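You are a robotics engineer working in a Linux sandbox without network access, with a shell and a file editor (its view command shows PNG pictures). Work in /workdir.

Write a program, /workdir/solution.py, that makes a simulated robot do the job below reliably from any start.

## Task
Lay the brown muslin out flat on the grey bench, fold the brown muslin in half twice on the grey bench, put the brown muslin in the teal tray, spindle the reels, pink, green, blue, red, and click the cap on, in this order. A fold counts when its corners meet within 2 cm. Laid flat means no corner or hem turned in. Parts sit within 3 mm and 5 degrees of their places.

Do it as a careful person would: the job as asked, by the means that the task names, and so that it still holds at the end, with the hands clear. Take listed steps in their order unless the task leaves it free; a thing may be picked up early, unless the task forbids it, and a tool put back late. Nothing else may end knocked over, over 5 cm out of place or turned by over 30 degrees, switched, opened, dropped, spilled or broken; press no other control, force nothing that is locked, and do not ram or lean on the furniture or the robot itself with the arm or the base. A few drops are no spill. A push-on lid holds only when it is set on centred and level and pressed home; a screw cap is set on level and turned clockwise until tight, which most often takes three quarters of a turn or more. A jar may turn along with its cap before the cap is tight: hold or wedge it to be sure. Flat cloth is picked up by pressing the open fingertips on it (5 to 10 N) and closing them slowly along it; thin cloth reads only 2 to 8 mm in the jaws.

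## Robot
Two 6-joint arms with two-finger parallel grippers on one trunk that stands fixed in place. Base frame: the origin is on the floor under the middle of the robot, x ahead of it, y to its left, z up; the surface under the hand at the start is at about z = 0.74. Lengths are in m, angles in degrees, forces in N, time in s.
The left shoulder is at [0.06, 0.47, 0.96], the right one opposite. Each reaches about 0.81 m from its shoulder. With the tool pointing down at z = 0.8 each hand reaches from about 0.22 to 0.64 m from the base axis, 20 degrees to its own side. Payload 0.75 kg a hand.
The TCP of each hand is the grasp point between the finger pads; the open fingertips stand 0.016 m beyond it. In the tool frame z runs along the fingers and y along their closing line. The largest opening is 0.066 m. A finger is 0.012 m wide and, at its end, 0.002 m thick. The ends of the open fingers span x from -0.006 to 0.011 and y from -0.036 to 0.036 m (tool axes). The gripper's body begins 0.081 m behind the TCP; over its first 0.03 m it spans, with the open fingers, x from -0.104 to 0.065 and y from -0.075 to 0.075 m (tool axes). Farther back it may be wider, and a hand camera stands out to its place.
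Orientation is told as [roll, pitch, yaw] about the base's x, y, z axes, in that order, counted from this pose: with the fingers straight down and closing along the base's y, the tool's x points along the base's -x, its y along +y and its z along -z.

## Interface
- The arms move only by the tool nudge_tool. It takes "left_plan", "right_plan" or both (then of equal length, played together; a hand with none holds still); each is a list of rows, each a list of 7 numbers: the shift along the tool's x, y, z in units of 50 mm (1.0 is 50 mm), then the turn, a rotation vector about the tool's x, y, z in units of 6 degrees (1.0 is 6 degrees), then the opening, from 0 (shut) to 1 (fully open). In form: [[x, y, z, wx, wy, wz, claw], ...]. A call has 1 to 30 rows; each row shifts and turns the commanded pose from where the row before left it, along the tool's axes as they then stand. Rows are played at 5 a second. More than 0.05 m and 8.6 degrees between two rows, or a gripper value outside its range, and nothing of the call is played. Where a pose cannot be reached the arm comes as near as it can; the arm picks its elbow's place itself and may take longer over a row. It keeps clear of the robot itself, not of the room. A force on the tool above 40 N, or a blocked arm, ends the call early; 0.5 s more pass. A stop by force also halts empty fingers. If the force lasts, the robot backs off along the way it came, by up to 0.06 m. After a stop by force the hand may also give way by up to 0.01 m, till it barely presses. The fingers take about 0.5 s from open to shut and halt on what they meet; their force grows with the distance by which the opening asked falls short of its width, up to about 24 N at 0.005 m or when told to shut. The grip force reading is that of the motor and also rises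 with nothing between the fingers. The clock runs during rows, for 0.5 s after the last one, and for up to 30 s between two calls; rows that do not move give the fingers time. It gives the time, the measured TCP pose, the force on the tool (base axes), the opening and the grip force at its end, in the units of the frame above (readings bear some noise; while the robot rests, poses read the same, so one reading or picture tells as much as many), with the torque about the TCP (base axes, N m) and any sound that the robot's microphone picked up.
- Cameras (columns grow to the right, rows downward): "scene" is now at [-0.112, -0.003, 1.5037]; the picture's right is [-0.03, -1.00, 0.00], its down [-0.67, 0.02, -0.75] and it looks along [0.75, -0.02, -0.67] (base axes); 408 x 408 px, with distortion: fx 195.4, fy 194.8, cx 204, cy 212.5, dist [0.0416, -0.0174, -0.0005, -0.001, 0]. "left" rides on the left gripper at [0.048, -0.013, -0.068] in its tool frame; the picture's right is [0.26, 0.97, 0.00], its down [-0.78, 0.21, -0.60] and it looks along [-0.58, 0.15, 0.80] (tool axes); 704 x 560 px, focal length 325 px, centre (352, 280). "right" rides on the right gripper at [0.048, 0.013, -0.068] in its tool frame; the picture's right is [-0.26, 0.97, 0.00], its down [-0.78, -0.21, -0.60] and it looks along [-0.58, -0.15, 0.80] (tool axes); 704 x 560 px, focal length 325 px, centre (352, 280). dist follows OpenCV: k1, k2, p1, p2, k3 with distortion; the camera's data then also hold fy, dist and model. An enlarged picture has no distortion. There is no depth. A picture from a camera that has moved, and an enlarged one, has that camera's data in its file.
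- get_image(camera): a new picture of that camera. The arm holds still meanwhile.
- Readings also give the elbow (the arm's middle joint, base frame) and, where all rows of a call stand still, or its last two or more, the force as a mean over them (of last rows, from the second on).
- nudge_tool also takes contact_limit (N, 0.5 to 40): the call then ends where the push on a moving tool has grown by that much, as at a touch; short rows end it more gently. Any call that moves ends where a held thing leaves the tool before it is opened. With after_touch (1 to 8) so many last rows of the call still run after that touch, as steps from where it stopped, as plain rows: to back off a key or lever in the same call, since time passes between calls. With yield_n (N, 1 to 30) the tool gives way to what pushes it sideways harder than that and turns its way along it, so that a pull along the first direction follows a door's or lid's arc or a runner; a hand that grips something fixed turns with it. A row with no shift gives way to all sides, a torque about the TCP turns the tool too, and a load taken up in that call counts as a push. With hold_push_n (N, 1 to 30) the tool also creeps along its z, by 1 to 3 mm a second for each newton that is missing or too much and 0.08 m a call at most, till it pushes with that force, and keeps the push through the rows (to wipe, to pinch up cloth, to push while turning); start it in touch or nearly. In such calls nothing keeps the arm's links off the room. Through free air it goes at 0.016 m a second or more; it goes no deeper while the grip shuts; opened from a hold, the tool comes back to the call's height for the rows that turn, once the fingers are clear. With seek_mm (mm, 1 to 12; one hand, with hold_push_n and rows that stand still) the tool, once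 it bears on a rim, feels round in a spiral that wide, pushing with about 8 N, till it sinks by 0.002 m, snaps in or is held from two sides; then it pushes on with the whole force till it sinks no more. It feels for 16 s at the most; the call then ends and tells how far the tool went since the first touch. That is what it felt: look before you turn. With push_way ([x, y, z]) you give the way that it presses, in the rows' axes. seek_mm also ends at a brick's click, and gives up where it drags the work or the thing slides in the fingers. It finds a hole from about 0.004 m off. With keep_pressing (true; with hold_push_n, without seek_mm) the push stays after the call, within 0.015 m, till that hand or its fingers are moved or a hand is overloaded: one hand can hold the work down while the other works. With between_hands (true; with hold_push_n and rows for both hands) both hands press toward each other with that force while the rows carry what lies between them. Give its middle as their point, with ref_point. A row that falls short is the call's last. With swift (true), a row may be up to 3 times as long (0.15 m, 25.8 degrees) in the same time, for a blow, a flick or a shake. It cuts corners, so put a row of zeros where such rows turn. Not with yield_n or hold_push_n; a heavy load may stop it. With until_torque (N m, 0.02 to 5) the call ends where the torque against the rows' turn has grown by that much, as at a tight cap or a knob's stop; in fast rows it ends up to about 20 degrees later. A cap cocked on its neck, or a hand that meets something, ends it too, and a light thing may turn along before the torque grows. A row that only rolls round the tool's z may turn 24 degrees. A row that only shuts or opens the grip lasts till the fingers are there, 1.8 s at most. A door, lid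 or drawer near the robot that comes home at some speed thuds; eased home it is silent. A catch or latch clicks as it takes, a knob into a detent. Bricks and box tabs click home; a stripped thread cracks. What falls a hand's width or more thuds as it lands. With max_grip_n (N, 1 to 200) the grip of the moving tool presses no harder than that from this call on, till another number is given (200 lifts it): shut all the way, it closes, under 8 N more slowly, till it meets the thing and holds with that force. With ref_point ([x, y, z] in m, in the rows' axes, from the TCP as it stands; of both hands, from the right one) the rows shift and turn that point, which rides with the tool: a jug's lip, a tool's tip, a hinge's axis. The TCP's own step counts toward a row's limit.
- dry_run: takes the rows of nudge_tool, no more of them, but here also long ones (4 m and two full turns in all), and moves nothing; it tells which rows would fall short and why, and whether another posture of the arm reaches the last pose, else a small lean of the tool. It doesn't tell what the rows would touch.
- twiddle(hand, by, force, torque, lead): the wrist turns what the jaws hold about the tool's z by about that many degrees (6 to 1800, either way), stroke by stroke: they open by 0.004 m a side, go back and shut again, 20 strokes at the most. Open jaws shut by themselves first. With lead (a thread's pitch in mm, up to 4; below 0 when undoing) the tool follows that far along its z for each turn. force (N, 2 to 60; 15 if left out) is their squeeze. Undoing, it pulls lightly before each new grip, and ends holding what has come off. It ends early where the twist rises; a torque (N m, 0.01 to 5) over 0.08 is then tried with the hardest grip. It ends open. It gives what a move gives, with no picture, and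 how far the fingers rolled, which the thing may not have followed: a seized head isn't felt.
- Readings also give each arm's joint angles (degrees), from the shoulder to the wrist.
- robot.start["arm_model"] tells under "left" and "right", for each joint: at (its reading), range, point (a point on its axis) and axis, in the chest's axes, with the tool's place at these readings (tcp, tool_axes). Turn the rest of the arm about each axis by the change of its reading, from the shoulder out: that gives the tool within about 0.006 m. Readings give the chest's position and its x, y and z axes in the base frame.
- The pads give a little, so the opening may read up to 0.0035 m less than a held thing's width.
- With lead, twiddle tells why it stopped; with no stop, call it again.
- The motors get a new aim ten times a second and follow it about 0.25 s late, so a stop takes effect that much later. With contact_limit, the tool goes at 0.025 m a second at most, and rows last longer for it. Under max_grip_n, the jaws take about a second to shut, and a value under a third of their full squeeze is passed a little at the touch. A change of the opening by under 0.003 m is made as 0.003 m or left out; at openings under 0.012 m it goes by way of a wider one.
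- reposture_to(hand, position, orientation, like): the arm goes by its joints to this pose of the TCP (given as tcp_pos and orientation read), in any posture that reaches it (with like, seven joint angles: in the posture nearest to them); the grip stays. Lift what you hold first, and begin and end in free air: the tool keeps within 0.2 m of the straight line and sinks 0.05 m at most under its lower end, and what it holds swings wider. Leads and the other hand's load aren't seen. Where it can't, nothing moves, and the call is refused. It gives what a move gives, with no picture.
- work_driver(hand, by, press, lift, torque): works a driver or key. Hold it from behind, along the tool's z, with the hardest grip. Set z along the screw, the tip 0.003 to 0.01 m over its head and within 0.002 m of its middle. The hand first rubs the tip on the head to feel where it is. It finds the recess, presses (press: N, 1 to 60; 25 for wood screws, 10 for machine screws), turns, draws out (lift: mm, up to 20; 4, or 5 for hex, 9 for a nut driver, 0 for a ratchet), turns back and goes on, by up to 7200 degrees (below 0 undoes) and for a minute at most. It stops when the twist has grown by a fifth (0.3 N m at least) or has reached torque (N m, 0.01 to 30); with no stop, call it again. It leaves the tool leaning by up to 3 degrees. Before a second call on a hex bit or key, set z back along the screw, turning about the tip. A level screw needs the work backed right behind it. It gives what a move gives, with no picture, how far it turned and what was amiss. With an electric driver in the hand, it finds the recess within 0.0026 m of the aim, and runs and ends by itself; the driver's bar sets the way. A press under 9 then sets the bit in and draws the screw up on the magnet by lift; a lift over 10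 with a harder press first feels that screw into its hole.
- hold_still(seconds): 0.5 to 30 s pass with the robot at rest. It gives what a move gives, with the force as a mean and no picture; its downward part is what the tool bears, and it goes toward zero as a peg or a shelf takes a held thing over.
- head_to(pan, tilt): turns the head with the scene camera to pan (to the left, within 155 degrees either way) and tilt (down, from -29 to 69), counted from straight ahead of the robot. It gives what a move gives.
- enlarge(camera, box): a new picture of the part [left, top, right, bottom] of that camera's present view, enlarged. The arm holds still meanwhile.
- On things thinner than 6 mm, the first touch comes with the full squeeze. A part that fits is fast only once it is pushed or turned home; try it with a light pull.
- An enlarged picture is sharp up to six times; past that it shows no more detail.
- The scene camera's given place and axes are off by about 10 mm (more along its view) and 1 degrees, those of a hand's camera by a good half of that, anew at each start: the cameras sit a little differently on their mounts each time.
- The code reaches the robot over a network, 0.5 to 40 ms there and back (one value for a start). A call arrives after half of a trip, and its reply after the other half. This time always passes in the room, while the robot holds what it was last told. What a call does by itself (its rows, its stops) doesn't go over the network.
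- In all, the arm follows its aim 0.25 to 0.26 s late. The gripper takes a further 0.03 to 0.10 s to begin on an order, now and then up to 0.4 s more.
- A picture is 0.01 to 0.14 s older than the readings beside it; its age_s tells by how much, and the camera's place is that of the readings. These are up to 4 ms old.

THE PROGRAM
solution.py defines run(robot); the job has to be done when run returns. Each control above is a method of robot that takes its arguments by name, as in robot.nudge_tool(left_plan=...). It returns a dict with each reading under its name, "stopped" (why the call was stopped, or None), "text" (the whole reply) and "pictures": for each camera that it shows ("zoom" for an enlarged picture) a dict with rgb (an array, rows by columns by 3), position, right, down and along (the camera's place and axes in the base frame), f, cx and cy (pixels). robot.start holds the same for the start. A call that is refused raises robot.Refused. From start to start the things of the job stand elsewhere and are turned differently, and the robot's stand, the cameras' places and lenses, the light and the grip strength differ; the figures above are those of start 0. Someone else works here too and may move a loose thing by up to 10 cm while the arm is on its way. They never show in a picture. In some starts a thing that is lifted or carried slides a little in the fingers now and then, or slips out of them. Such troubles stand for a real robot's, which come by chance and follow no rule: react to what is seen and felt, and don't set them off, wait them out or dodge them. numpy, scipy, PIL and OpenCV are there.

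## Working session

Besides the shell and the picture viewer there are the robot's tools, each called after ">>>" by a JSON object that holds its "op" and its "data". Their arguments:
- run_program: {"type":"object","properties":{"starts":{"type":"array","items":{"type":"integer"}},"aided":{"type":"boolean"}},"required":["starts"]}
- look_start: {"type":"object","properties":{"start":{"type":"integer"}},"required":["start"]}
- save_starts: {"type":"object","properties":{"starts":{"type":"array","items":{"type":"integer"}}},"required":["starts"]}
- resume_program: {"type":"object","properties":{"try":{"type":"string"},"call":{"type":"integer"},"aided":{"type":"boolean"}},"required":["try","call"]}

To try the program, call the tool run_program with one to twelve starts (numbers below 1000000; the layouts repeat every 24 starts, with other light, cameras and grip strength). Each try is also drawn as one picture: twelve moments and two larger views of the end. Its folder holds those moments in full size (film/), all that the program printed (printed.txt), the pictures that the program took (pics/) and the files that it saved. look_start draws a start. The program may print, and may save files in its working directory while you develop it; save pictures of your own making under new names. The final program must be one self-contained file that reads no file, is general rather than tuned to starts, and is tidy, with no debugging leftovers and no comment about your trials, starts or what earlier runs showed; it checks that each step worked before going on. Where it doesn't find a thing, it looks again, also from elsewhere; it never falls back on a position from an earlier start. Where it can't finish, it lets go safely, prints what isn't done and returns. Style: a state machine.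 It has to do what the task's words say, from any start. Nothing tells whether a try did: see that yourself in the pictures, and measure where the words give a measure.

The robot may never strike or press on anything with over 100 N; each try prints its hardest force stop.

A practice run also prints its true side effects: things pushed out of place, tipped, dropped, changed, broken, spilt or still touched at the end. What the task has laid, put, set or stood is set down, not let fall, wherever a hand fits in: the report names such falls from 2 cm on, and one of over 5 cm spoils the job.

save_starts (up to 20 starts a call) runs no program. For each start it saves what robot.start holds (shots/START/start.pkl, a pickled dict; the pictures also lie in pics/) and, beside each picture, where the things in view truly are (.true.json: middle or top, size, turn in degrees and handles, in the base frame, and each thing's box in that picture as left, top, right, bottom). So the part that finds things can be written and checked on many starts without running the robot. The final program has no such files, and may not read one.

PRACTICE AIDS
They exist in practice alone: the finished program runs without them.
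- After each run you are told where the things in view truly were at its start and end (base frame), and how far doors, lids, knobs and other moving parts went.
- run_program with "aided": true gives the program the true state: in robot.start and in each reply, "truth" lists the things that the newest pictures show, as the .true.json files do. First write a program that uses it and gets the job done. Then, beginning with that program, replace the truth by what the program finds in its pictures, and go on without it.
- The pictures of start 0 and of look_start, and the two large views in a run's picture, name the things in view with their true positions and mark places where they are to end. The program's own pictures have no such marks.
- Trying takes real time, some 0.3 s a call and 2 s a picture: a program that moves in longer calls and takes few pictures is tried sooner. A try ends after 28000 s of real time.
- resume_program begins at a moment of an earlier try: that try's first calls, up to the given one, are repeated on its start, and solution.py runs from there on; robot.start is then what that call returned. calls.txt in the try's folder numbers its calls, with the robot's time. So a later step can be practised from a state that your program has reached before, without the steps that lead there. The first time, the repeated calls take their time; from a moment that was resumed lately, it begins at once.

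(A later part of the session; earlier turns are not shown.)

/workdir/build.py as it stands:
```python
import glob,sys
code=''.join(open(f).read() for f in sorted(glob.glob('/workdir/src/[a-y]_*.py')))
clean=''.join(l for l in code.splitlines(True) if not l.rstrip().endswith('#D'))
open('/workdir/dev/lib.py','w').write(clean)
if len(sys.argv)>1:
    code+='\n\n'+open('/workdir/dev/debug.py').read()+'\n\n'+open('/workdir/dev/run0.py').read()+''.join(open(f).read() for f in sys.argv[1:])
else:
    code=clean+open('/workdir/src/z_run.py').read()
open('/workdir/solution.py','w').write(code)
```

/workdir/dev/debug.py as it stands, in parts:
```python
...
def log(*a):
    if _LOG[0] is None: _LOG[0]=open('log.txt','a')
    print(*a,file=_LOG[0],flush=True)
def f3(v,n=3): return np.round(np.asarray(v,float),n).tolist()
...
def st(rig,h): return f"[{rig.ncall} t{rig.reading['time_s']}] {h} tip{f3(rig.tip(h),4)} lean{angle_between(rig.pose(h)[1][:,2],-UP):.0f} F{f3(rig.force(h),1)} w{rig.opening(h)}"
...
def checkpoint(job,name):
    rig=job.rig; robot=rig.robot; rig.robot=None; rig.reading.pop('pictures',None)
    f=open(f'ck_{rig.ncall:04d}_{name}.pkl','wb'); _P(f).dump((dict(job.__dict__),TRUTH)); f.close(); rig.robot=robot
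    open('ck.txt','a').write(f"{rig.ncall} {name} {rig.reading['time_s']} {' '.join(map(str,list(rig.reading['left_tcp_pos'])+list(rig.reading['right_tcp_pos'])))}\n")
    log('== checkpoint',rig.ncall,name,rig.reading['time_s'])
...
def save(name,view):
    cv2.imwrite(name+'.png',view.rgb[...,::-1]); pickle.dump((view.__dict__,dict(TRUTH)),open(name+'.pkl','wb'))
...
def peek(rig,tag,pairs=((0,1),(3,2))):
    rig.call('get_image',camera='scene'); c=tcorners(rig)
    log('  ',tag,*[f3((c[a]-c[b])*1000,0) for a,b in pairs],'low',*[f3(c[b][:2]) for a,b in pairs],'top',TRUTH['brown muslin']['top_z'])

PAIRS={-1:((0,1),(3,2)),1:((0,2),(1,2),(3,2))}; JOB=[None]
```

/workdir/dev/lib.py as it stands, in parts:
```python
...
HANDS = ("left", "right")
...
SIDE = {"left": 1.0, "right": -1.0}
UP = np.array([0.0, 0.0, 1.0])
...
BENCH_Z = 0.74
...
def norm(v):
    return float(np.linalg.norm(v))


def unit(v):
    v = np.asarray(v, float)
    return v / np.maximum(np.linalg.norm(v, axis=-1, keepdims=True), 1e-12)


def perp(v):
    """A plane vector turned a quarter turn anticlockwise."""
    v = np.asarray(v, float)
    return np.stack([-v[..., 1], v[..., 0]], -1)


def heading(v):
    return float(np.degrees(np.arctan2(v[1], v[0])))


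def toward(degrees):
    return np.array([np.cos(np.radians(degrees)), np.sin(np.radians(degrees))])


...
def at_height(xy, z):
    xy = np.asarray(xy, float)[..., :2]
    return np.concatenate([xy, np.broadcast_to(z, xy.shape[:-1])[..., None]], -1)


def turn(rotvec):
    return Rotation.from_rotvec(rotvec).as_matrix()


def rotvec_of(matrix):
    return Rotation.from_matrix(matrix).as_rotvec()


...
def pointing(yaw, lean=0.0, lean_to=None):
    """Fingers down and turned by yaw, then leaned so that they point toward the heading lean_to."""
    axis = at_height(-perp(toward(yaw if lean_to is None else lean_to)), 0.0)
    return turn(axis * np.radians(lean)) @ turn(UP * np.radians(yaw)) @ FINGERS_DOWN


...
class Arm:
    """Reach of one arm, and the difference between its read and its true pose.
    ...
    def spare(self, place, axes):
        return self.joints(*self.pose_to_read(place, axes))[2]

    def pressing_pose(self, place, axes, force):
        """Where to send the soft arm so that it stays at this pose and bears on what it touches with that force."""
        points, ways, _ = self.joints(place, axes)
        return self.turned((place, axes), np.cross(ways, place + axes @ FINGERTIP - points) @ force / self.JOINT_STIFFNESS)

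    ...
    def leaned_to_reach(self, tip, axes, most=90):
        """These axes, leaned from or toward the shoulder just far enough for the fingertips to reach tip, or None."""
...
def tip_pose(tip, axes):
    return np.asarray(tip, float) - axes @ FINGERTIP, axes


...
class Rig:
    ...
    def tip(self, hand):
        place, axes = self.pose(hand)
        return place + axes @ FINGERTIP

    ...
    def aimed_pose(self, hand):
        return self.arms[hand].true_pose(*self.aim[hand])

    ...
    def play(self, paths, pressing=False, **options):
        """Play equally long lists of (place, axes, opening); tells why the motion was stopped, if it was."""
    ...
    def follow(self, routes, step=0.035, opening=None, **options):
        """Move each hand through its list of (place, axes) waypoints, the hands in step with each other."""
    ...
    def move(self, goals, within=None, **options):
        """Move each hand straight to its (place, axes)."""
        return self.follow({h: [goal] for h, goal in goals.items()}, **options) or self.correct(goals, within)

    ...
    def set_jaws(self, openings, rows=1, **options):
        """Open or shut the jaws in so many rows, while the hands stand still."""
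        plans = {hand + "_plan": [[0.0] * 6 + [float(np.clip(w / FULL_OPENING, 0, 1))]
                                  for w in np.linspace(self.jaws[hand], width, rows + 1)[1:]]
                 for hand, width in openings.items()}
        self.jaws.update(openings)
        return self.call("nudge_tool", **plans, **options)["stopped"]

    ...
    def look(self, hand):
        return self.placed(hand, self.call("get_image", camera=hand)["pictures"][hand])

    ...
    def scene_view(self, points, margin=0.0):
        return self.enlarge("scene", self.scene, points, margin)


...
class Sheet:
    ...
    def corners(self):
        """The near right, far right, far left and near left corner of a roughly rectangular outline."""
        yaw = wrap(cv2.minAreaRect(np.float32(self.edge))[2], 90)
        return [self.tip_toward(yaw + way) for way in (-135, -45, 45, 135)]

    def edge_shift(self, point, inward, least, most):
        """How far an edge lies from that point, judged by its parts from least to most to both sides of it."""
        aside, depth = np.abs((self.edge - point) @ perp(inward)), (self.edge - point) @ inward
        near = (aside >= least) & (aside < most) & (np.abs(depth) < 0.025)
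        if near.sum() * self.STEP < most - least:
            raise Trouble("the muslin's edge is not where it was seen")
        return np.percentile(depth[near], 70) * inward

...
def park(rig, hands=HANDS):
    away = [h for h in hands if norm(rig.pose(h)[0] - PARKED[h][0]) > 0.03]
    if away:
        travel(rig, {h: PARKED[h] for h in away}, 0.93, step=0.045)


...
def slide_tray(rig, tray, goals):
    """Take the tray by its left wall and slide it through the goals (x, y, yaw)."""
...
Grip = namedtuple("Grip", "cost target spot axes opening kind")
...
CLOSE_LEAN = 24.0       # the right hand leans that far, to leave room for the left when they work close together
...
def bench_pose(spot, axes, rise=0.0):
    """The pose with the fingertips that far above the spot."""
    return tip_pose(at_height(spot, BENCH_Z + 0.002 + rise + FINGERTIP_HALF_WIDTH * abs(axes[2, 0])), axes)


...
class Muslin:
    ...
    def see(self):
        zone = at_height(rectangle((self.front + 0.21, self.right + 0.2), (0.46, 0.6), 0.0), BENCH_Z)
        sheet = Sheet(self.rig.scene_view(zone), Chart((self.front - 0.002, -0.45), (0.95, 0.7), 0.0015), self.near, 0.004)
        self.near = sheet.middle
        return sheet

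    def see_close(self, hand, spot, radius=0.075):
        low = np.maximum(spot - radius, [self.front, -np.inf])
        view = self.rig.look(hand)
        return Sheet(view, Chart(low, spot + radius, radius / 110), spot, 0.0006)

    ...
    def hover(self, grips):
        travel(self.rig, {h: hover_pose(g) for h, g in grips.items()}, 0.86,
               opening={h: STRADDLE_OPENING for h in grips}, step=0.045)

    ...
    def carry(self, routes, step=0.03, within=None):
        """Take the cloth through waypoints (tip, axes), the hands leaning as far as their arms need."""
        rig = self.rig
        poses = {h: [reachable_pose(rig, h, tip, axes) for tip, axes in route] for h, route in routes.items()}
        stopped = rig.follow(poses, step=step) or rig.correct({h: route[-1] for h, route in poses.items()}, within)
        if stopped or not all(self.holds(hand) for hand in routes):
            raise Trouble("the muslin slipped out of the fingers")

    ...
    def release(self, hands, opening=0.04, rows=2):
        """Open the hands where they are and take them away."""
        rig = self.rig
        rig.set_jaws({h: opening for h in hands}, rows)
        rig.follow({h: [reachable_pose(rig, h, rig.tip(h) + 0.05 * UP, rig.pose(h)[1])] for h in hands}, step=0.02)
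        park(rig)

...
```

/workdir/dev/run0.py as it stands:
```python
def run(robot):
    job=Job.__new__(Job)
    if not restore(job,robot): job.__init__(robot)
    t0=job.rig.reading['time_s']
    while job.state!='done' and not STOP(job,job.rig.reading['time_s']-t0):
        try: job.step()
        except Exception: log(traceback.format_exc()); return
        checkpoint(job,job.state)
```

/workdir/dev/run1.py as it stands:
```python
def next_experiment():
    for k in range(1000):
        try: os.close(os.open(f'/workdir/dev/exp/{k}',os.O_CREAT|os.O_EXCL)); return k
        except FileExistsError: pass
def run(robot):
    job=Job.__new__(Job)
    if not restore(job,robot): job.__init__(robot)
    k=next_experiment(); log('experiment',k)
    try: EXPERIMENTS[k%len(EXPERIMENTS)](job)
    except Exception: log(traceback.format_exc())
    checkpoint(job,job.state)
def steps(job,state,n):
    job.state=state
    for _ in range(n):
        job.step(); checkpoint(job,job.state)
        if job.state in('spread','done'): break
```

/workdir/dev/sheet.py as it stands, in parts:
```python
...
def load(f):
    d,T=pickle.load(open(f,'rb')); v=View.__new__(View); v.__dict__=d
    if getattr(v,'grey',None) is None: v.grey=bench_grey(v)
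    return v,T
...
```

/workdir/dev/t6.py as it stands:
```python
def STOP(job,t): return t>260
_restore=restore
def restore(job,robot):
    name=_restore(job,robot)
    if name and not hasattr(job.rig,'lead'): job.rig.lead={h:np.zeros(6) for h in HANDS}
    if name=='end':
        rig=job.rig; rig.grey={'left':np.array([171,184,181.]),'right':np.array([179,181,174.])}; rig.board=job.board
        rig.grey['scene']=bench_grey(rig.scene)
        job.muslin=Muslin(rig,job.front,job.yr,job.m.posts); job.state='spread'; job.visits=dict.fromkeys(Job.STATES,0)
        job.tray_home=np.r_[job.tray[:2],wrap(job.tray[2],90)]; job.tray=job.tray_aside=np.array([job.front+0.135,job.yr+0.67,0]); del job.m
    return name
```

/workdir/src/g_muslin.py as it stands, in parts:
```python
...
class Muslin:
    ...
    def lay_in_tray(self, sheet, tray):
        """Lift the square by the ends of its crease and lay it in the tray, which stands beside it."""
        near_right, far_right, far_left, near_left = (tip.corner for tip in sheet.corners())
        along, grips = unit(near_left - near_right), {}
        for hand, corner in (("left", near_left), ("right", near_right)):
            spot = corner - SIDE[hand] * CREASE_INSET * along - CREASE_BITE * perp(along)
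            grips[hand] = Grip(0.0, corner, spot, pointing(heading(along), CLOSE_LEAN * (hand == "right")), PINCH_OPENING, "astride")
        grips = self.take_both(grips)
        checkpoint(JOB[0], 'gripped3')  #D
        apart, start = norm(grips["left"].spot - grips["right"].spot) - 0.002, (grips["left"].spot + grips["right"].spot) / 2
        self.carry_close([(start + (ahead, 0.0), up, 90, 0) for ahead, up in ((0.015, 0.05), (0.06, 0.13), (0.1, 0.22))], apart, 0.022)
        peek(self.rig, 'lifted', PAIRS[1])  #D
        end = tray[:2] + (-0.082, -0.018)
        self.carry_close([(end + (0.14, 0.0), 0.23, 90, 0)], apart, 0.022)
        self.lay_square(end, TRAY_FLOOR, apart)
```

```bash
cd /workdir && cat dev/t34.py; cat runs/10[0-3]_start14/log.txt | grep -v "^s[0-9]\|true\|==\|restore" | cut -c1-170
```

```text
exec(open('/workdir/dev/t29.py').read())
Arm.reaches=lambda self,tip,axes: self.spare(*tip_pose(tip,axes))>-2.5
def pinch(m,hand,grip,lift=0.015,press=6.0,rise=0.0,rows=None):
    rig=m.rig; grip=m.aim(hand,grip,0,True) if press else grip; opening=grip.opening
    down = bench_pose(grip.spot, grip.axes,rise)
    rig.move({hand: bench_pose(grip.spot, grip.axes, 0.02+rise)}, within=0.002, opening={hand: opening})
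    if press:
        rig.follow({hand: [down, rig.arms[hand].pressing_pose(*down, -0.7 * press * UP)]}, step=0.008, pressing=True)
        rig.set_jaws({hand: opening}, rows=2, **pushing_down(rig, hand, press))
    else: rig.move({hand:down},within=0.0015,step=0.008)
    log('  pressed', st(rig, hand)); save(f'g{rig.ncall:03d}', rig.look(hand))
    for _ in range(4):
        if not rig.set_jaws({hand: 0.0}, rows=rows or 1 + int(rig.jaws[hand] / 0.007), **(pushing_down(rig, hand, press) if press else {})): break
        rig.jaws[hand], rig.aim[hand] = rig.opening(hand), read_pose(rig.reading, hand)
    rig.follow({hand: [down, bench_pose(grip.spot, grip.axes, lift)]}, step=0.012)
    log('  shut', st(rig, hand)); save(f'g{rig.ncall:03d}', rig.look(hand))
    return grip
def fold2(job,order=('left','right'),lift=0.015,opening=0.042,press=6.0,rise=0.0,lean=27,inset=0.012,rows=None):
    m=job.muslin; rig=job.rig; sh=m.see()
    nr,fr,fl,nl=[t.corner for t in sh.corners()]
    mids={'right':(nr+nl)/2,'left':(fl+fr)/2}; along=unit(mids['left']-mids['right'])
    g={'left':side_grip(m,'left',mids['left'],-along,0.012,0.042,heading(along)),'right':side_grip(m,'right',mids['right'],along,inset,0.042,None,lean)}
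    m.hover(g); a,b=order
    g[a]=pinch(m,a,g[a],lift); g[b]=pinch(m,b,g[b]._replace(opening=opening),0.015+rise,press,rise,rows)
    P=PAIRS[1]; span=min(norm(rig.tip('left')-rig.tip('right'))-0.002,0.155)
    m.carry_over({h:g[h].spot for h in HANDS},((1,0.11),(1,0.2)),{h:g[h].axes for h in HANDS},0.025)
    peek(rig,'lifted',P); checkpoint(job,'lifted')
    start=(g['left'].spot+g['right'].spot)/2; end=np.array([m.front+0.06,m.right+span/2]); L=lean_of(g['right'].axes)
    def pair(c,yaw,up): return {h:(at_height(c+SIDE[h]*span/2*toward(yaw),BENCH_Z+up),pointing(yaw,min(L,24)*(h=='right'))) for h in HANDS}
    def go(ps,step): m.carry({h:[p[h] for p in ps] for h in HANDS},step)
    go([pair(start+t*(end-start),90*t,0.2) for t in (0.25,0.5,0.75,1)],0.02); pic(job)
    go([pair((m.front+x,end[1]),90,up) for x,up in ((-0.04,0.2),(-0.04,0.1))],0.03)
    go([pair((m.front+x,end[1]),90,up) for x,up in ((0.03,0.09),(0.12,0.05),(0.18,0.025),(0.2,0.012))],0.022)
    peek(rig,'held',P); checkpoint(job,'held')
    m.release(HANDS,0.03,rows=4); m.see(); peek(rig,'open',P); job.state='stow'
experiment 3
  side shift [-0.009, -0.0]
  pressed [179 t275.0] left tip[0.4866, 0.0913, 0.7432] lean0 F[3.2, -3.8, 9.7] w0.0421
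  shut [182 t284.7] left tip[0.4872, 0.0924, 0.7829] lean0 F[-0.1, -0.5, -2.4] w0.004
  side shift [0.0, 0.0]
  pressed [192 t291.9] right tip[0.341, 0.0902, 0.7474] lean30 F[0.7, -0.5, 3.5] w0.0335
  shut [195 t295.6] right tip[0.3388, 0.0868, 0.7521] lean30 F[2.3, 4.9, -1.4] w0.003
   lifted [2.0, -5.0, 16.0] [2.0, -1.0, 0.0] [-1.0, 11.0, 9.0] low [0.335, 0.1] [0.335, 0.1] [0.335, 0.1] top 0.963
   held [19.0, -4.0, -2.0] [0.0, 0.0, -3.0] [-0.0, 1.0, 5.0] low [0.322, -0.116] [0.322, -0.116] [0.322, -0.116] top 0.764
   REACH left -1.3 [0.482, 0.048, 0.813]
   open [18.0, -4.0, -2.0] [-0.0, 1.0, -2.0] [-0.0, 2.0, 6.0] low [0.322, -0.116] [0.322, -0.116] [0.322, -0.116] top 0.758
experiment 0
  side shift [-0.008, -0.0]
  pressed [179 t275.5] left tip[0.4876, 0.0913, 0.7435] lean0 F[-3.8, 1.9, 7.8] w0.0421
  shut [182 t281.2] left tip[0.4883, 0.0913, 0.8077] lean0 F[0.0, 0.1, -2.2] w0.0024
  pressed [190 t287.7] right tip[0.3455, 0.0905, 0.7525] lean33 F[-0.2, -1.4, 0.9] w0.0395
  shut [193 t294.4] right tip[0.3427, 0.0886, 0.7634] lean33 F[2.5, 7.8, -3.0] w0.003
   lifted [4.0, -5.0, 1.0] [-1.0, -2.0, 3.0] [-9.0, 12.0, 8.0] low [0.325, 0.092] [0.325, 0.092] [0.325, 0.092] top 0.969
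   held [11.0, 1.0, -1.0] [2.0, 1.0, -1.0] [2.0, 0.0, 5.0] low [0.343, -0.123] [0.343, -0.123] [0.343, -0.123] top 0.778
   open [13.0, 0.0, -1.0] [2.0, 1.0, -1.0] [1.0, 0.0, 6.0] low [0.342, -0.123] [0.342, -0.123] [0.342, -0.123] top 0.757
experiment 1
Traceback (most recent call last):
  File "<string>", line 9, in run
  File "solution.py", line 1694, in <lambda>
    EXPERIMENTS=[lambda j:fold2(j,lift=0.06,opening=0.04,press=0,rise=0.008,inset=0.016,rows=1),lambda j:fold2(j,lift=0.09,opening=0.04,press=0,rise=0.016,inset=0.022),la
                                                                                                         ~~~~~^^^^^^^^^^^^^^^^^^^^^^^^^^^^^^^^^^^^^^^^^^^^^^^^^^^^^^^^^
  File "<string>", line 23, in fold2
  File "solution.py", line 1215, in hover
    travel(self.rig, {h: hover_pose(g) for h, g in grips.items()}, 0.86,
                         ~~~~~~~~~~^^^
  File "solution.py", line 1115, in hover_pose
    return bench_pose(grip.spot - 0.04 * grip.axes[:2, 2], grip.axes, 0.05)
                                         ~~~~~~~~~^^^^^^^
TypeError: 'NoneType' object is not subscriptable

experiment 2
Traceback (most recent call last):
  File "<string>", line 9, in run
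  File "solution.py", line 1694, in <lambda>
    EXPERIMENTS=[lambda j:fold2(j,lift=0.06,opening=0.04,press=0,rise=0.008,inset=0.016,rows=1),lambda j:fold2(j,lift=0.09,opening=0.04,press=0,rise=0.016,inset=0.022),la
                                                                                                                                                                          
  File "<string>", line 23, in fold2
  File "solution.py", line 1215, in hover
    travel(self.rig, {h: hover_pose(g) for h, g in grips.items()}, 0.86,
                         ~~~~~~~~~~^^^
  File "solution.py", line 1115, in hover_pose
    return bench_pose(grip.spot - 0.04 * grip.axes[:2, 2], grip.axes, 0.05)
                                         ~~~~~~~~~^^^^^^^
TypeError: 'NoneType' object is not subscriptable
```

```bash
cd /workdir && export OMP_NUM_THREADS=1 && cat > /tmp/r4.py <<'E'
import pickle
exec(open('/workdir/dev/lib.py').read())
s=pickle.load(open('/workdir/shots/14/start.pkl','rb'))
arms={h:Arm(h,s) for h in HANDS}
def chk(h,tip,ax):
    l=arms[h].leaned_to_reach(np.array(tip),ax)
    return None if l is None else (round(np.degrees(norm(rotvec_of(l@ax.T)))),round(arms[h].spare(*tip_pose(tip,l))))
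for front,right in((0.28,-0.10),(0.23,-0.05)):
  for h in HANDS:
    for tilt in (0,-15,-30):
        ax=turn(-np.radians(tilt)*at_height(toward(90),0.0))@pointing(90,24*(h=='right'))
        print(front,'bench',h,tilt,[chk(h,[front+x,right+0.075+SIDE[h]*0.076,BENCH_Z+up],ax) for x,up in ((-0.04,0.21),(-0.04,0.1),(0.03,0.09),(0.1,0.05),(0.16,0.025),(0.185,0.011))])
  for h in HANDS:
   for yaw in (90,75,60):
        ax=pointing(yaw,24*(h=='right'))
        print(front,'tray',h,yaw,[chk(h,[0.215+x,right+0.275+SIDE[h]*0.076,BENCH_Z+up],ax) for x,up in ((-0.03,0.23),(-0.03,0.14),(0.03,0.12),(0.1,0.08),(0.16,0.04),(0.185,0.018))])
E
python /tmp/r4.py
```

```text
0.28 bench left 0 [(0, 9), (0, 9), (0, 9), (0, 9), (0, 9), (0, 6)]
0.28 bench left -15 [(0, 9), (0, 9), (0, 9), (0, 9), (3, 3), (9, 3)]
0.28 bench left -30 [(0, 9), (0, 9), (0, 9), (0, 1), (15, 2), (21, 2)]
0.28 bench right 0 [(0, 9), (0, 9), (0, 9), (0, 9), (0, 9), (0, 9)]
0.28 bench right -15 [(0, 9), (0, 9), (0, 9), (0, 9), (0, 9), (0, 9)]
0.28 bench right -30 [(0, 9), (0, 9), (0, 9), (0, 9), (0, 9), (0, 2)]
0.28 tray left 90 [(0, 2), (0, 9), (0, 9), (0, 9), (0, 9), (0, 9)]
0.28 tray left 75 [(0, 2), (0, 9), (0, 9), (0, 9), (0, 9), (0, 9)]
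0.28 tray left 60 [(0, 2), (0, 9), (0, 9), (0, 9), (0, 9), (0, 9)]
0.28 tray right 90 [(0, 9), (0, 9), (0, 9), (0, 9), (0, 8), (0, 1)]
0.28 tray right 75 [(0, 9), (0, 9), (0, 9), (0, 9), (0, 9), (0, 5)]
0.28 tray right 60 [(0, 9), (0, 9), (0, 9), (0, 9), (0, 9), (0, 6)]
0.23 bench left 0 [(0, 8), (0, 8), (0, 9), (0, 9), (0, 9), (0, 9)]
0.23 bench left -15 [(0, 9), (0, 9), (0, 9), (0, 9), (0, 9), (0, 9)]
0.23 bench left -30 [(0, 9), (0, 9), (0, 9), (0, 9), (0, 8), (0, 0)]
0.23 bench right 0 [(0, 9), (0, 9), (0, 9), (0, 9), (0, 9), (0, 9)]
0.23 bench right -15 [(0, 9), (0, 9), (0, 9), (0, 9), (0, 9), (0, 9)]
0.23 bench right -30 [(0, 9), (0, 9), (0, 9), (0, 9), (0, 9), (0, 6)]
0.23 tray left 90 [(9, 1), (0, 2), (0, 9), (0, 9), (0, 9), (0, 9)]
0.23 tray left 75 [(9, 1), (0, 3), (0, 9), (0, 9), (0, 9), (0, 9)]
0.23 tray left 60 [(9, 2), (0, 3), (0, 9), (0, 9), (0, 9), (0, 9)]
0.23 tray right 90 [(0, 5), (0, 9), (0, 9), (0, 2), (9, 2), (15, 1)]
0.23 tray right 75 [(0, 6), (0, 9), (0, 9), (0, 4), (6, 2), (12, 1)]
0.23 tray right 60 [(0, 4), (0, 9), (0, 9), (0, 4), (6, 3), (12, 2)]
```

```bash
cd /workdir && cat > dev/t38.py <<'E'
exec(open('/workdir/dev/t6.py').read()); exec(open('/workdir/dev/run1.py').read())
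P=PAIRS[1]
def close_route(m,stations,apart,step):
    m.carry({h:[(at_height(np.array(mid)+SIDE[h]*apart/2*toward(yaw),BENCH_Z+up),
        turn(-np.radians(tilt*(h=='right'))*at_height(toward(yaw),0.0))@pointing(yaw,CLOSE_LEAN*(h=='right'))) for mid,up,yaw,tilt in stations] for h in HANDS},step)
def drape_sq(m,edge,y,rim,floor,apart,tilt=0):
    close_route(m,[((edge+x,y),rim+up,90,0) for x,up in((-0.035,0.2),(-0.035,0.1))],apart,0.03)
    peek(m.rig,'hung',P)
    close_route(m,[((edge+x,y),up,90,t*tilt) for x,up,t in((0.03,rim+0.088,0),(0.1,rim+0.05,0.5),(0.16,rim*0.6+0.025,1),(0.187,floor+0.011,1))],apart,0.022)
    peek(m.rig,'held',P)
    m.release(HANDS,0.03,rows=4); peek(m.rig,'open',P)
def fold2(job,tilt):
    m=job.muslin; rig=job.rig
    spots = {h: rig.tip(h)[:2] for h in HANDS}; yaw=heading(spots['left']-spots['right'])
    apart, start = min(norm(rig.tip("left") - rig.tip("right")) - 0.003, 0.152), (spots["left"] + spots["right"]) / 2
    end=np.array([m.front+0.06,m.right+0.078])
    close_route(m,[(start, up, yaw, 0) for up in (0.11, 0.2)], apart, 0.025)
    peek(rig,'lifted',P)
    close_route(m,[(start+t*(end-start),0.2,yaw+t*(90-yaw),0) for t in (0.25,0.5,0.75,1)],apart,0.02)
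    drape_sq(m,m.front,end[1],0,0,apart,tilt)
    checkpoint(job,'square')
def fetch(job):
    m=job.muslin
    beside=np.array([0.34,m.see().edge[:,1].max()+0.135,0.0])
    slide_tray(job.rig,job.tray,[np.r_[job.tray[0],beside[1]+0.1,0],beside]); park(job.rig); job.tray=beside; job.state='stow'
def e(tilt):
    def f(job): fold2(job,tilt); fetch(job)
    return f
EXPERIMENTS=[e(-25),e(0)]
E
rm -f dev/exp/*; python build.py dev/t38.py
```

```text
(no output)
```

>>> {"op": "resume_program", "data": {"try": "104_start14", "call": 192, "aided": true}}

```text
start 14: the program ran to its end; ended at 342 s after 23 calls; force stops 0; side effects: ck tray was pushed out of place; picture: runs/106_start14/film.png
truly, at the start (base frame, m): brown muslin middle [0.536, 0.073, 0.763], its own corners [[0.502, 0.062, 0.741], [0.557, -0.037, 0.756], [0.5, 0.121, 0.789], [0.489, 0.205, 0.746]], 18% lying open; grey bench top [0.68, 0.035, 0.74], turned -90.0 degrees; tray top [0.434, 0.324, 0.745], turned -90.0 degrees; pink lace reel middle [0.422, -0.282, 0.76], turned -176.0 degrees; green lace reel middle [0.311, -0.159, 0.756], turned -144.0 degrees; blue lace reel middle [0.392, -0.385, 0.756], turned -86.0 degrees; red lace reel middle [0.314, -0.298, 0.758], turned -81.0 degrees; wooden end cap middle [0.47, -0.183, 0.757], turned -60.0 degrees; small project board middle [0.47, -0.27, 0.744], turned -90.0 degrees; reel spindle middle [0.56, -0.245, 0.805], turned -90.0 degrees; teal tray middle [0.434, 0.324, 0.755], turned -90.0 degrees
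truly, at the end (base frame, m): brown muslin middle [0.401, -0.037, 0.743], its own corners [[0.337, -0.132, 0.744], [0.329, -0.128, 0.743], [0.328, -0.133, 0.744], [0.331, -0.133, 0.75]], 26% lying open; grey bench top [0.68, 0.035, 0.74], turned -90.0 degrees; tray top [0.338, 0.195, 0.745], turned -89.0 degrees; pink lace reel middle [0.422, -0.282, 0.76], turned -176.0 degrees; green lace reel middle [0.311, -0.159, 0.756], turned -144.0 degrees; blue lace reel middle [0.392, -0.385, 0.756], turned -86.0 degrees; red lace reel middle [0.314, -0.298, 0.758], turned -81.0 degrees; wooden end cap middle [0.47, -0.183, 0.757], turned -60.0 degrees; small project board middle [0.47, -0.27, 0.744], turned -90.0 degrees; reel spindle middle [0.56, -0.245, 0.805], turned -90.0 degrees; teal tray middle [0.338, 0.195, 0.755], turned -89.0 degrees; yellow t-shirt middle [0.643, 0.549, 0.772], its own corners (two of the hem, then the upper outer ends) [[0.564, 0.545, 0.741], [0.636, 0.553, 0.741], [0.692, 0.451, 0.741], [0.588, 0.626, 0.741]], the middle of its top edge [0.727, 0.527, 0.745], 20% lying open
```

>>> {"op": "resume_program", "data": {"try": "104_start14", "call": 192, "aided": true}}

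```text
start 14: the program ran to its end; ended at 336 s after 23 calls; force stops 0; side effects: ck tray was pushed out of place; picture: runs/107_start14/film.png
truly, at the start (base frame, m): brown muslin middle [0.536, 0.073, 0.763], its own corners [[0.502, 0.062, 0.741], [0.557, -0.037, 0.756], [0.5, 0.121, 0.789], [0.489, 0.205, 0.746]], 18% lying open; grey bench top [0.68, 0.035, 0.74], turned -90.0 degrees; tray top [0.434, 0.324, 0.745], turned -90.0 degrees; pink lace reel middle [0.422, -0.282, 0.76], turned -176.0 degrees; green lace reel middle [0.311, -0.159, 0.756], turned -144.0 degrees; blue lace reel middle [0.392, -0.385, 0.756], turned -86.0 degrees; red lace reel middle [0.314, -0.298, 0.758], turned -81.0 degrees; wooden end cap middle [0.47, -0.183, 0.757], turned -60.0 degrees; small project board middle [0.47, -0.27, 0.744], turned -90.0 degrees; reel spindle middle [0.56, -0.245, 0.805], turned -90.0 degrees; teal tray middle [0.434, 0.324, 0.755], turned -90.0 degrees
truly, at the end (base frame, m): brown muslin middle [0.401, -0.036, 0.743], its own corners [[0.341, -0.13, 0.743], [0.328, -0.126, 0.742], [0.327, -0.13, 0.743], [0.329, -0.131, 0.749]], 25% lying open; grey bench top [0.68, 0.035, 0.74], turned -90.0 degrees; tray top [0.339, 0.195, 0.745], turned -89.0 degrees; pink lace reel middle [0.422, -0.282, 0.76], turned -176.0 degrees; green lace reel middle [0.311, -0.159, 0.756], turned -144.0 degrees; blue lace reel middle [0.392, -0.385, 0.756], turned -86.0 degrees; red lace reel middle [0.314, -0.298, 0.758], turned -81.0 degrees; wooden end cap middle [0.47, -0.183, 0.757], turned -60.0 degrees; small project board middle [0.47, -0.27, 0.744], turned -90.0 degrees; reel spindle middle [0.56, -0.245, 0.805],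 turned -90.0 degrees; teal tray middle [0.339, 0.195, 0.755], turned -89.0 degrees; yellow t-shirt middle [0.643, 0.549, 0.772], its own corners (two of the hem, then the upper outer ends) [[0.564, 0.545, 0.741], [0.636, 0.553, 0.741], [0.692, 0.451, 0.741], [0.588, 0.626, 0.741]], the middle of its top edge [0.727, 0.527, 0.745], 20% lying open
```

```bash
cd /workdir && ./shown 2 's[0-9]*'; cat runs/10[67]*/ck.txt | cut -c1-30
```

```text
16:15:29
runs/106_start14/
   lifted [3.0, -15.0, 2.0] [4.0, -13.0, -1.0] [-1.0, 10.0, 7.0] low [0.295, 0.079] [0.295, 0.079] [0.295, 0.079] top 0.967
   hung [10.0, 1.0, 3.0] [11.0, 3.0, -1.0] [-17.0, -0.0, 8.0] low [0.233, -0.111] [0.233, -0.111] [0.233, -0.111] top 0.867
   held [8.0, 1.0, -1.0] [-0.0, 5.0, -1.0] [3.0, 0.0, 5.0] low [0.335, -0.132] [0.335, -0.132] [0.335, -0.132] top 0.776
   open [9.0, 1.0, 0.0] [1.0, 5.0, -1.0] [3.0, 0.0, 6.0] low [0.33, -0.132] [0.33, -0.132] [0.33, -0.132] top 0.753
     true [[0.339, -0.131, 0.744], [0.331, -0.127, 0.743], [0.33, -0.132, 0.744], [0.333, -0.132, 0.75]] open 0.26 top 0.753
  tray gripped [210 t331.5] left tip[0.4163, 0.6926, 0.7563] lean0 F[0.9, 1.1, 3.8] w0.0047
runs/107_start14/
   lifted [0.0, -15.0, 2.0] [4.0, -10.0, -1.0] [-3.0, 8.0, 6.0] low [0.295, 0.076] [0.295, 0.076] [0.295, 0.076] top 0.964
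   hung [12.0, -6.0, 5.0] [8.0, 2.0, -1.0] [-20.0, 2.0, 9.0] low [0.232, -0.114] [0.232, -0.114] [0.232, -0.114] top 0.866
   held [13.0, 2.0, -1.0] [1.0, 5.0, -1.0] [2.0, -1.0, 4.0] low [0.333, -0.13] [0.333, -0.13] [0.333, -0.13] top 0.777
   open [14.0, 0.0, 0.0] [1.0, 4.0, -1.0] [2.0, -1.0, 6.0] low [0.329, -0.129] [0.329, -0.129] [0.329, -0.129] top 0.755
     true [[0.343, -0.129, 0.743], [0.33, -0.125, 0.742], [0.329, -0.129, 0.743], [0.331, -0.13, 0.749]] open 0.25 top 0.755
  tray gripped [210 t325.8] left tip[0.4158, 0.6944, 0.7564] lean0 F[1.4, 1.0, 4.4] w0.0047
203 square 323.5 0.3081 0.4976
215 stow 342.1 0.3096 0.4956 1
203 square 318.2 0.307 0.497 1
215 stow 336.5 0.3084 0.4963 1
```

```bash
cd /workdir && grep '^s[0-9]' runs/106_start14/log.txt; cat > dev/t39.py <<'E'
exec(open('/workdir/dev/t38.py').read())
def pinch_crease(m,hand,corner,along,inset,opening,outside,press,shift,rise,tilt=0):
    rig=m.rig; inward=perp(along)
    axes=turn(-np.radians(tilt)*at_height(along,0.0))@pointing(heading(along),CLOSE_LEAN*(hand=='right'))
    sh=m.see_close(hand,corner)
    mid=corner-SIDE[hand]*0.025*along
    d=sh.edge_shift(mid,inward,0.0,0.02)
    side=sh.edge_shift(corner+0.04*inward,-SIDE[hand]*along,0.0,0.02)
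    spot=corner+d+side-SIDE[hand]*inset*along+(opening/2-outside)*inward
    log('  crease',hand,f3(corner),f3(d),f3(side),f3(spot))
    rise+=opening/2*abs(axes[2,1])
    down=bench_pose(spot,axes,rise)
    rig.move({hand:bench_pose(spot,axes,rise+0.02)},within=0.002,opening={hand:opening})
    if press:
        rig.follow({hand:[down,rig.arms[hand].pressing_pose(*down,-0.7*press*UP)]},step=0.008,pressing=True)
    else: rig.move({hand:down},within=0.0015,step=0.008)
    log('  down',st(rig,hand)); save(f'g{rig.ncall:03d}',rig.look(hand))
    p,a=rig.aimed_pose(hand); n=5
    if shift:
        rig.play({hand:[(p+at_height(inward,0)*shift*opening/2*t,a,opening*(1-t)) for t in np.linspace(0,1,n+1)[1:]]},pressing=True)
    else: rig.set_jaws({hand:0.0},rows=n if press else 1)
    log('  shut',st(rig,hand))
    spot=spot+shift*opening/2*inward
    rig.follow({hand:[bench_pose(spot,axes,rise),bench_pose(spot,axes,0.015)]},step=0.012)
    log('  up',st(rig,hand)); save(f'g{rig.ncall:03d}',rig.look(hand)); peek(rig,'pinched',P)
def stow(job,**k):
    m=job.muslin; rig=job.rig
    nr,fr,fl,nl=[t.corner for t in m.see().corners()]
    along=unit(fl-fr); c={'left':fl,'right':fr}
    m.hover({h:Grip(0,c[h],c[h]-SIDE[h]*0.014*along,pointing(heading(along),CLOSE_LEAN*(h=='right')),0.03,'astride') for h in HANDS})
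    for h in HANDS: pinch_crease(m,h,c[h],along,**k)
    checkpoint(job,'gripped3')
    spots = {h: rig.tip(h)[:2] for h in HANDS}; yaw=heading(spots['left']-spots['right'])
    apart, start = min(norm(rig.tip("left") - rig.tip("right")) - 0.002, 0.152), (spots["left"] + spots["right"]) / 2
    close_route(m,[(start-(back,0), up, yaw, 0) for back,up in ((0.01,0.05),(0.05,0.13),(0.1,0.23))], apart, 0.022)
    peek(rig,'lifted',P)
    y=job.tray[1]-0.018
    close_route(m,[((0.3,y),0.23,90,0)],apart,0.025)
    drape_sq(m,job.tray[0]-0.125,y,0.03,0.005,apart,0)
    save('tray1', rig.scene_view(at_height(job.tray[:2], BENCH_Z), 0.18))
EXPERIMENTS=[lambda j:stow(j,inset=0.014,opening=0.028,outside=0.007,press=4,shift=1,rise=0),
 lambda j:stow(j,inset=0.018,opening=0.03,outside=0.008,press=0,shift=0,rise=0.003),
 lambda j:stow(j,inset=0.014,opening=0.028,outside=0.007,press=0,shift=1,rise=0.001)]
E
rm -f dev/exp/*; python build.py dev/t39.py
```

```text
s204 share 0.26 (0.329,-0.134 a89 c0.7 b4.3) (0.509,-0.111 a86 c0.8 b3.7) (0.487,0.064 a90 c0.6 b2.7) (0.305,0.042 a92 c1.3 b3.7)
```

>>> {"op": "resume_program", "data": {"try": "106_start14", "call": 215, "aided": true}}

```text
start 14: the program ran to its end; ended at 381 s after 35 calls; force stops 0; side effects: ck tray was pushed out of place; picture: runs/108_start14/film.png
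truly, at the start (base frame, m): brown muslin middle [0.536, 0.073, 0.763], its own corners [[0.502, 0.062, 0.741], [0.557, -0.037, 0.756], [0.5, 0.121, 0.789], [0.489, 0.205, 0.746]], 18% lying open; grey bench top [0.68, 0.035, 0.74], turned -90.0 degrees; tray top [0.434, 0.324, 0.745], turned -90.0 degrees; pink lace reel middle [0.422, -0.282, 0.76], turned -176.0 degrees; green lace reel middle [0.311, -0.159, 0.756], turned -144.0 degrees; blue lace reel middle [0.392, -0.385, 0.756], turned -86.0 degrees; red lace reel middle [0.314, -0.298, 0.758], turned -81.0 degrees; wooden end cap middle [0.47, -0.183, 0.757], turned -60.0 degrees; small project board middle [0.47, -0.27, 0.744], turned -90.0 degrees; reel spindle middle [0.56, -0.245, 0.805], turned -90.0 degrees; teal tray middle [0.434, 0.324, 0.755], turned -90.0 degrees
truly, at the end (base frame, m): brown muslin middle [0.319, 0.178, 0.748], its own corners [[0.234, 0.097, 0.747], [0.231, 0.097, 0.748], [0.231, 0.095, 0.75], [0.251, 0.087, 0.752]], 26% lying open; grey bench top [0.68, 0.035, 0.74], turned -90.0 degrees; tray top [0.338, 0.195, 0.745], turned -89.0 degrees; pink lace reel middle [0.422, -0.282, 0.76], turned -176.0 degrees; green lace reel middle [0.311, -0.159, 0.756], turned -144.0 degrees; blue lace reel middle [0.392, -0.385, 0.756], turned -86.0 degrees; red lace reel middle [0.314, -0.298, 0.758], turned -81.0 degrees; wooden end cap middle [0.47, -0.183, 0.757], turned -60.0 degrees; small project board middle [0.47, -0.27, 0.744], turned -90.0 degrees; reel spindle middle [0.56, -0.245, 0.805], turned -90.0 degrees; teal tray middle [0.338, 0.195, 0.755], turned -89.0 degrees; yellow t-shirt middle [0.643, 0.549, 0.772], its own corners (two of the hem, then the upper outer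 ends) [[0.564, 0.545, 0.741], [0.636, 0.553, 0.741], [0.692, 0.451, 0.741], [0.588, 0.626, 0.741]], the middle of its top edge [0.727, 0.527, 0.745], 20% lying open
```

>>> {"op": "resume_program", "data": {"try": "106_start14", "call": 215, "aided": true}}

```text
start 14: the program ran to its end; ended at 380 s after 35 calls; force stops 0; side effects: ck tray was pushed out of place; picture: runs/109_start14/film.png
truly, at the start (base frame, m): brown muslin middle [0.536, 0.073, 0.763], its own corners [[0.502, 0.062, 0.741], [0.557, -0.037, 0.756], [0.5, 0.121, 0.789], [0.489, 0.205, 0.746]], 18% lying open; grey bench top [0.68, 0.035, 0.74], turned -90.0 degrees; tray top [0.434, 0.324, 0.745], turned -90.0 degrees; pink lace reel middle [0.422, -0.282, 0.76], turned -176.0 degrees; green lace reel middle [0.311, -0.159, 0.756], turned -144.0 degrees; blue lace reel middle [0.392, -0.385, 0.756], turned -86.0 degrees; red lace reel middle [0.314, -0.298, 0.758], turned -81.0 degrees; wooden end cap middle [0.47, -0.183, 0.757], turned -60.0 degrees; small project board middle [0.47, -0.27, 0.744], turned -90.0 degrees; reel spindle middle [0.56, -0.245, 0.805], turned -90.0 degrees; teal tray middle [0.434, 0.324, 0.755], turned -90.0 degrees
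truly, at the end (base frame, m): brown muslin middle [0.318, 0.175, 0.747], its own corners [[0.232, 0.097, 0.748], [0.228, 0.099, 0.748], [0.228, 0.097, 0.75], [0.228, 0.097, 0.754]], 26% lying open; grey bench top [0.68, 0.035, 0.74], turned -90.0 degrees; tray top [0.338, 0.195, 0.745], turned -89.0 degrees; pink lace reel middle [0.422, -0.282, 0.76], turned -176.0 degrees; green lace reel middle [0.311, -0.159, 0.756], turned -144.0 degrees; blue lace reel middle [0.392, -0.385, 0.756], turned -86.0 degrees; red lace reel middle [0.314, -0.298, 0.758], turned -81.0 degrees; wooden end cap middle [0.47, -0.183, 0.757], turned -60.0 degrees; small project board middle [0.47, -0.27, 0.744], turned -90.0 degrees; reel spindle middle [0.56, -0.245, 0.805], turned -90.0 degrees; teal tray middle [0.338, 0.195, 0.755], turned -89.0 degrees; yellow t-shirt middle [0.643, 0.549, 0.772], its own corners (two of the hem, then the upper outer ends) [[0.564, 0.545, 0.741], [0.636, 0.553, 0.741], [0.692, 0.451, 0.741], [0.588, 0.626, 0.741]], the middle of its top edge [0.727, 0.527, 0.745], 20% lying open
```

```bash
cd /workdir && C=5 ./shown 2 '[gt]*[0-9]'
```

```text
16:25:25
runs/108_start14/
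     true [[0.339, -0.131, 0.744], [0.331, -0.127, 0.743], [0.33, -0.132, 0.744], [0.333, -0.132, 0.75]] open 0.26 top 0.753
  crease left [0.487, 0.063] [-0.011, -0.001] [-0.0, 0.003] [0.47, 0.05]
  down [221 t350.5] left tip[0.4712, 0.0511, 0.7436] lean0 F[3.8, -3.1, 10.8] w0.0278
  shut [223 t352.1] left tip[0.4601, 0.0537, 0.7439] lean0 F[6.2, -5.8, 1.4] w0.0033
  up [224 t353.2] left tip[0.4569, 0.0523, 0.757] lean1 F[0.5, -1.0, -2.9] w0.0032
   pinched [8.0, 1.0, 0.0] [-0.0, 4.0, -1.0] [3.0, 0.0, 6.0] low [0.331, -0.132] [0.331, -0.132] [0.331, -0.132] top 0.768
  crease right [0.509, -0.111] [-0.01, -0.001] [-0.001, 0.006] [0.489, -0.093]
  down [233 t359.0] right tip[0.4897, -0.0924, 0.7462] lean24 F[-0.3, 1.7, 11.7] w0.0283
  shut [235 t360.5] right tip[0.4772, -0.0945, 0.7472] lean24 F[4.7, 2.7, 2.9] w0.0041
  up [236 t361.7] right tip[0.4735, -0.0941, 0.7586] lean24 F[4.1, 3.2, -2.8] w0.004
   pinched [10.0, 0.0, -1.0] [1.0, 4.0, -2.0] [20.0, -6.0, 5.0] low [0.327, -0.131] [0.327, -0.131] [0.327, -0.131] top 0.773
   lifted [6.0, 4.0, 4.0] [2.0, 5.0, -1.0] [-13.0, -11.0, 22.0] low [0.368, -0.105] [0.368, -0.105] [0.368, -0.105] top 0.985
   hung [9.0, 3.0, 5.0] [3.0, 3.0, 1.0] [-6.0, -14.0, 20.0] low [0.174, 0.111] [0.174, 0.111] [0.174, 0.111] top 0.885
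   held [3.0, 2.0, -3.0] [-0.0, 2.0, -2.0] [21.0, -9.0, -1.0] low [0.23, 0.097] [0.23, 0.097] [0.23, 0.097] top 0.766
   open [3.0, 2.0, -3.0] [-0.0, 2.0, -2.0] [20.0, -8.0, 2.0] low [0.232, 0.096] [0.232, 0.096] [0.232, 0.096] top 0.762
runs/109_start14/
     true [[0.339, -0.131, 0.744], [0.331, -0.127, 0.743], [0.33, -0.132, 0.744], [0.333, -0.132, 0.75]] open 0.26 top 0.753
  crease left [0.487, 0.064] [-0.011, -0.001] [-0.0, 0.002] [0.471, 0.045]
  down [224 t352.8] left tip[0.4711, 0.0462, 0.7441] lean0 F[6.3, -6.2, 0.7] w0.0296
  shut [226 t353.8] left tip[0.4701, 0.0453, 0.7444] lean0 F[-1.0, 0.9, 0.0] w0.0024
  up [227 t354.9] left tip[0.4688, 0.0453, 0.7534] lean1 F[0.3, 0.0, -2.3] w0.0024
   pinched [9.0, 1.0, 0.0] [1.0, 5.0, -1.0] [4.0, 0.0, 6.0] low [0.329, -0.128] [0.329, -0.128] [0.329, -0.128] top 0.765
  crease right [0.509, -0.111] [-0.007, -0.001] [-0.0, 0.003] [0.493, -0.091]
  down [233 t358.2] right tip[0.494, -0.0916, 0.7478] lean24 F[-3.7, -2.1, 2.1] w0.0304
  shut [235 t359.2] right tip[0.4952, -0.0864, 0.7515] lean24 F[-3.6, -2.4, 6.3] w0.0023
  up [236 t360.4] right tip[0.4901, -0.0909, 0.7577] lean24 F[4.4, 3.4, -2.8] w0.0023
   pinched [8.0, 1.0, -1.0] [-0.0, 5.0, -2.0] [1.0, 0.0, 5.0] low [0.339, -0.134] [0.339, -0.134] [0.339, -0.134] top 0.769
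   lifted [5.0, 4.0, 1.0] [-0.0, 3.0, -2.0] [-6.0, -2.0, 3.0] low [0.386, -0.097] [0.386, -0.097] [0.386, -0.097] top 0.986
   hung [6.0, 1.0, 4.0] [1.0, 2.0, -1.0] [-9.0, -3.0, 5.0] low [0.176, 0.112] [0.176, 0.112] [0.176, 0.112] top 0.884
   held [3.0, -1.0, -2.0] [-1.0, 1.0, -2.0] [0.0, 0.0, 2.0] low [0.229, 0.099] [0.229, 0.099] [0.229, 0.099] top 0.765
   open [4.0, 0.0, -2.0] [-0.0, 2.0, -2.0] [0.0, 0.0, 4.0] low [0.229, 0.098] [0.229, 0.098] [0.229, 0.098] top 0.758
```

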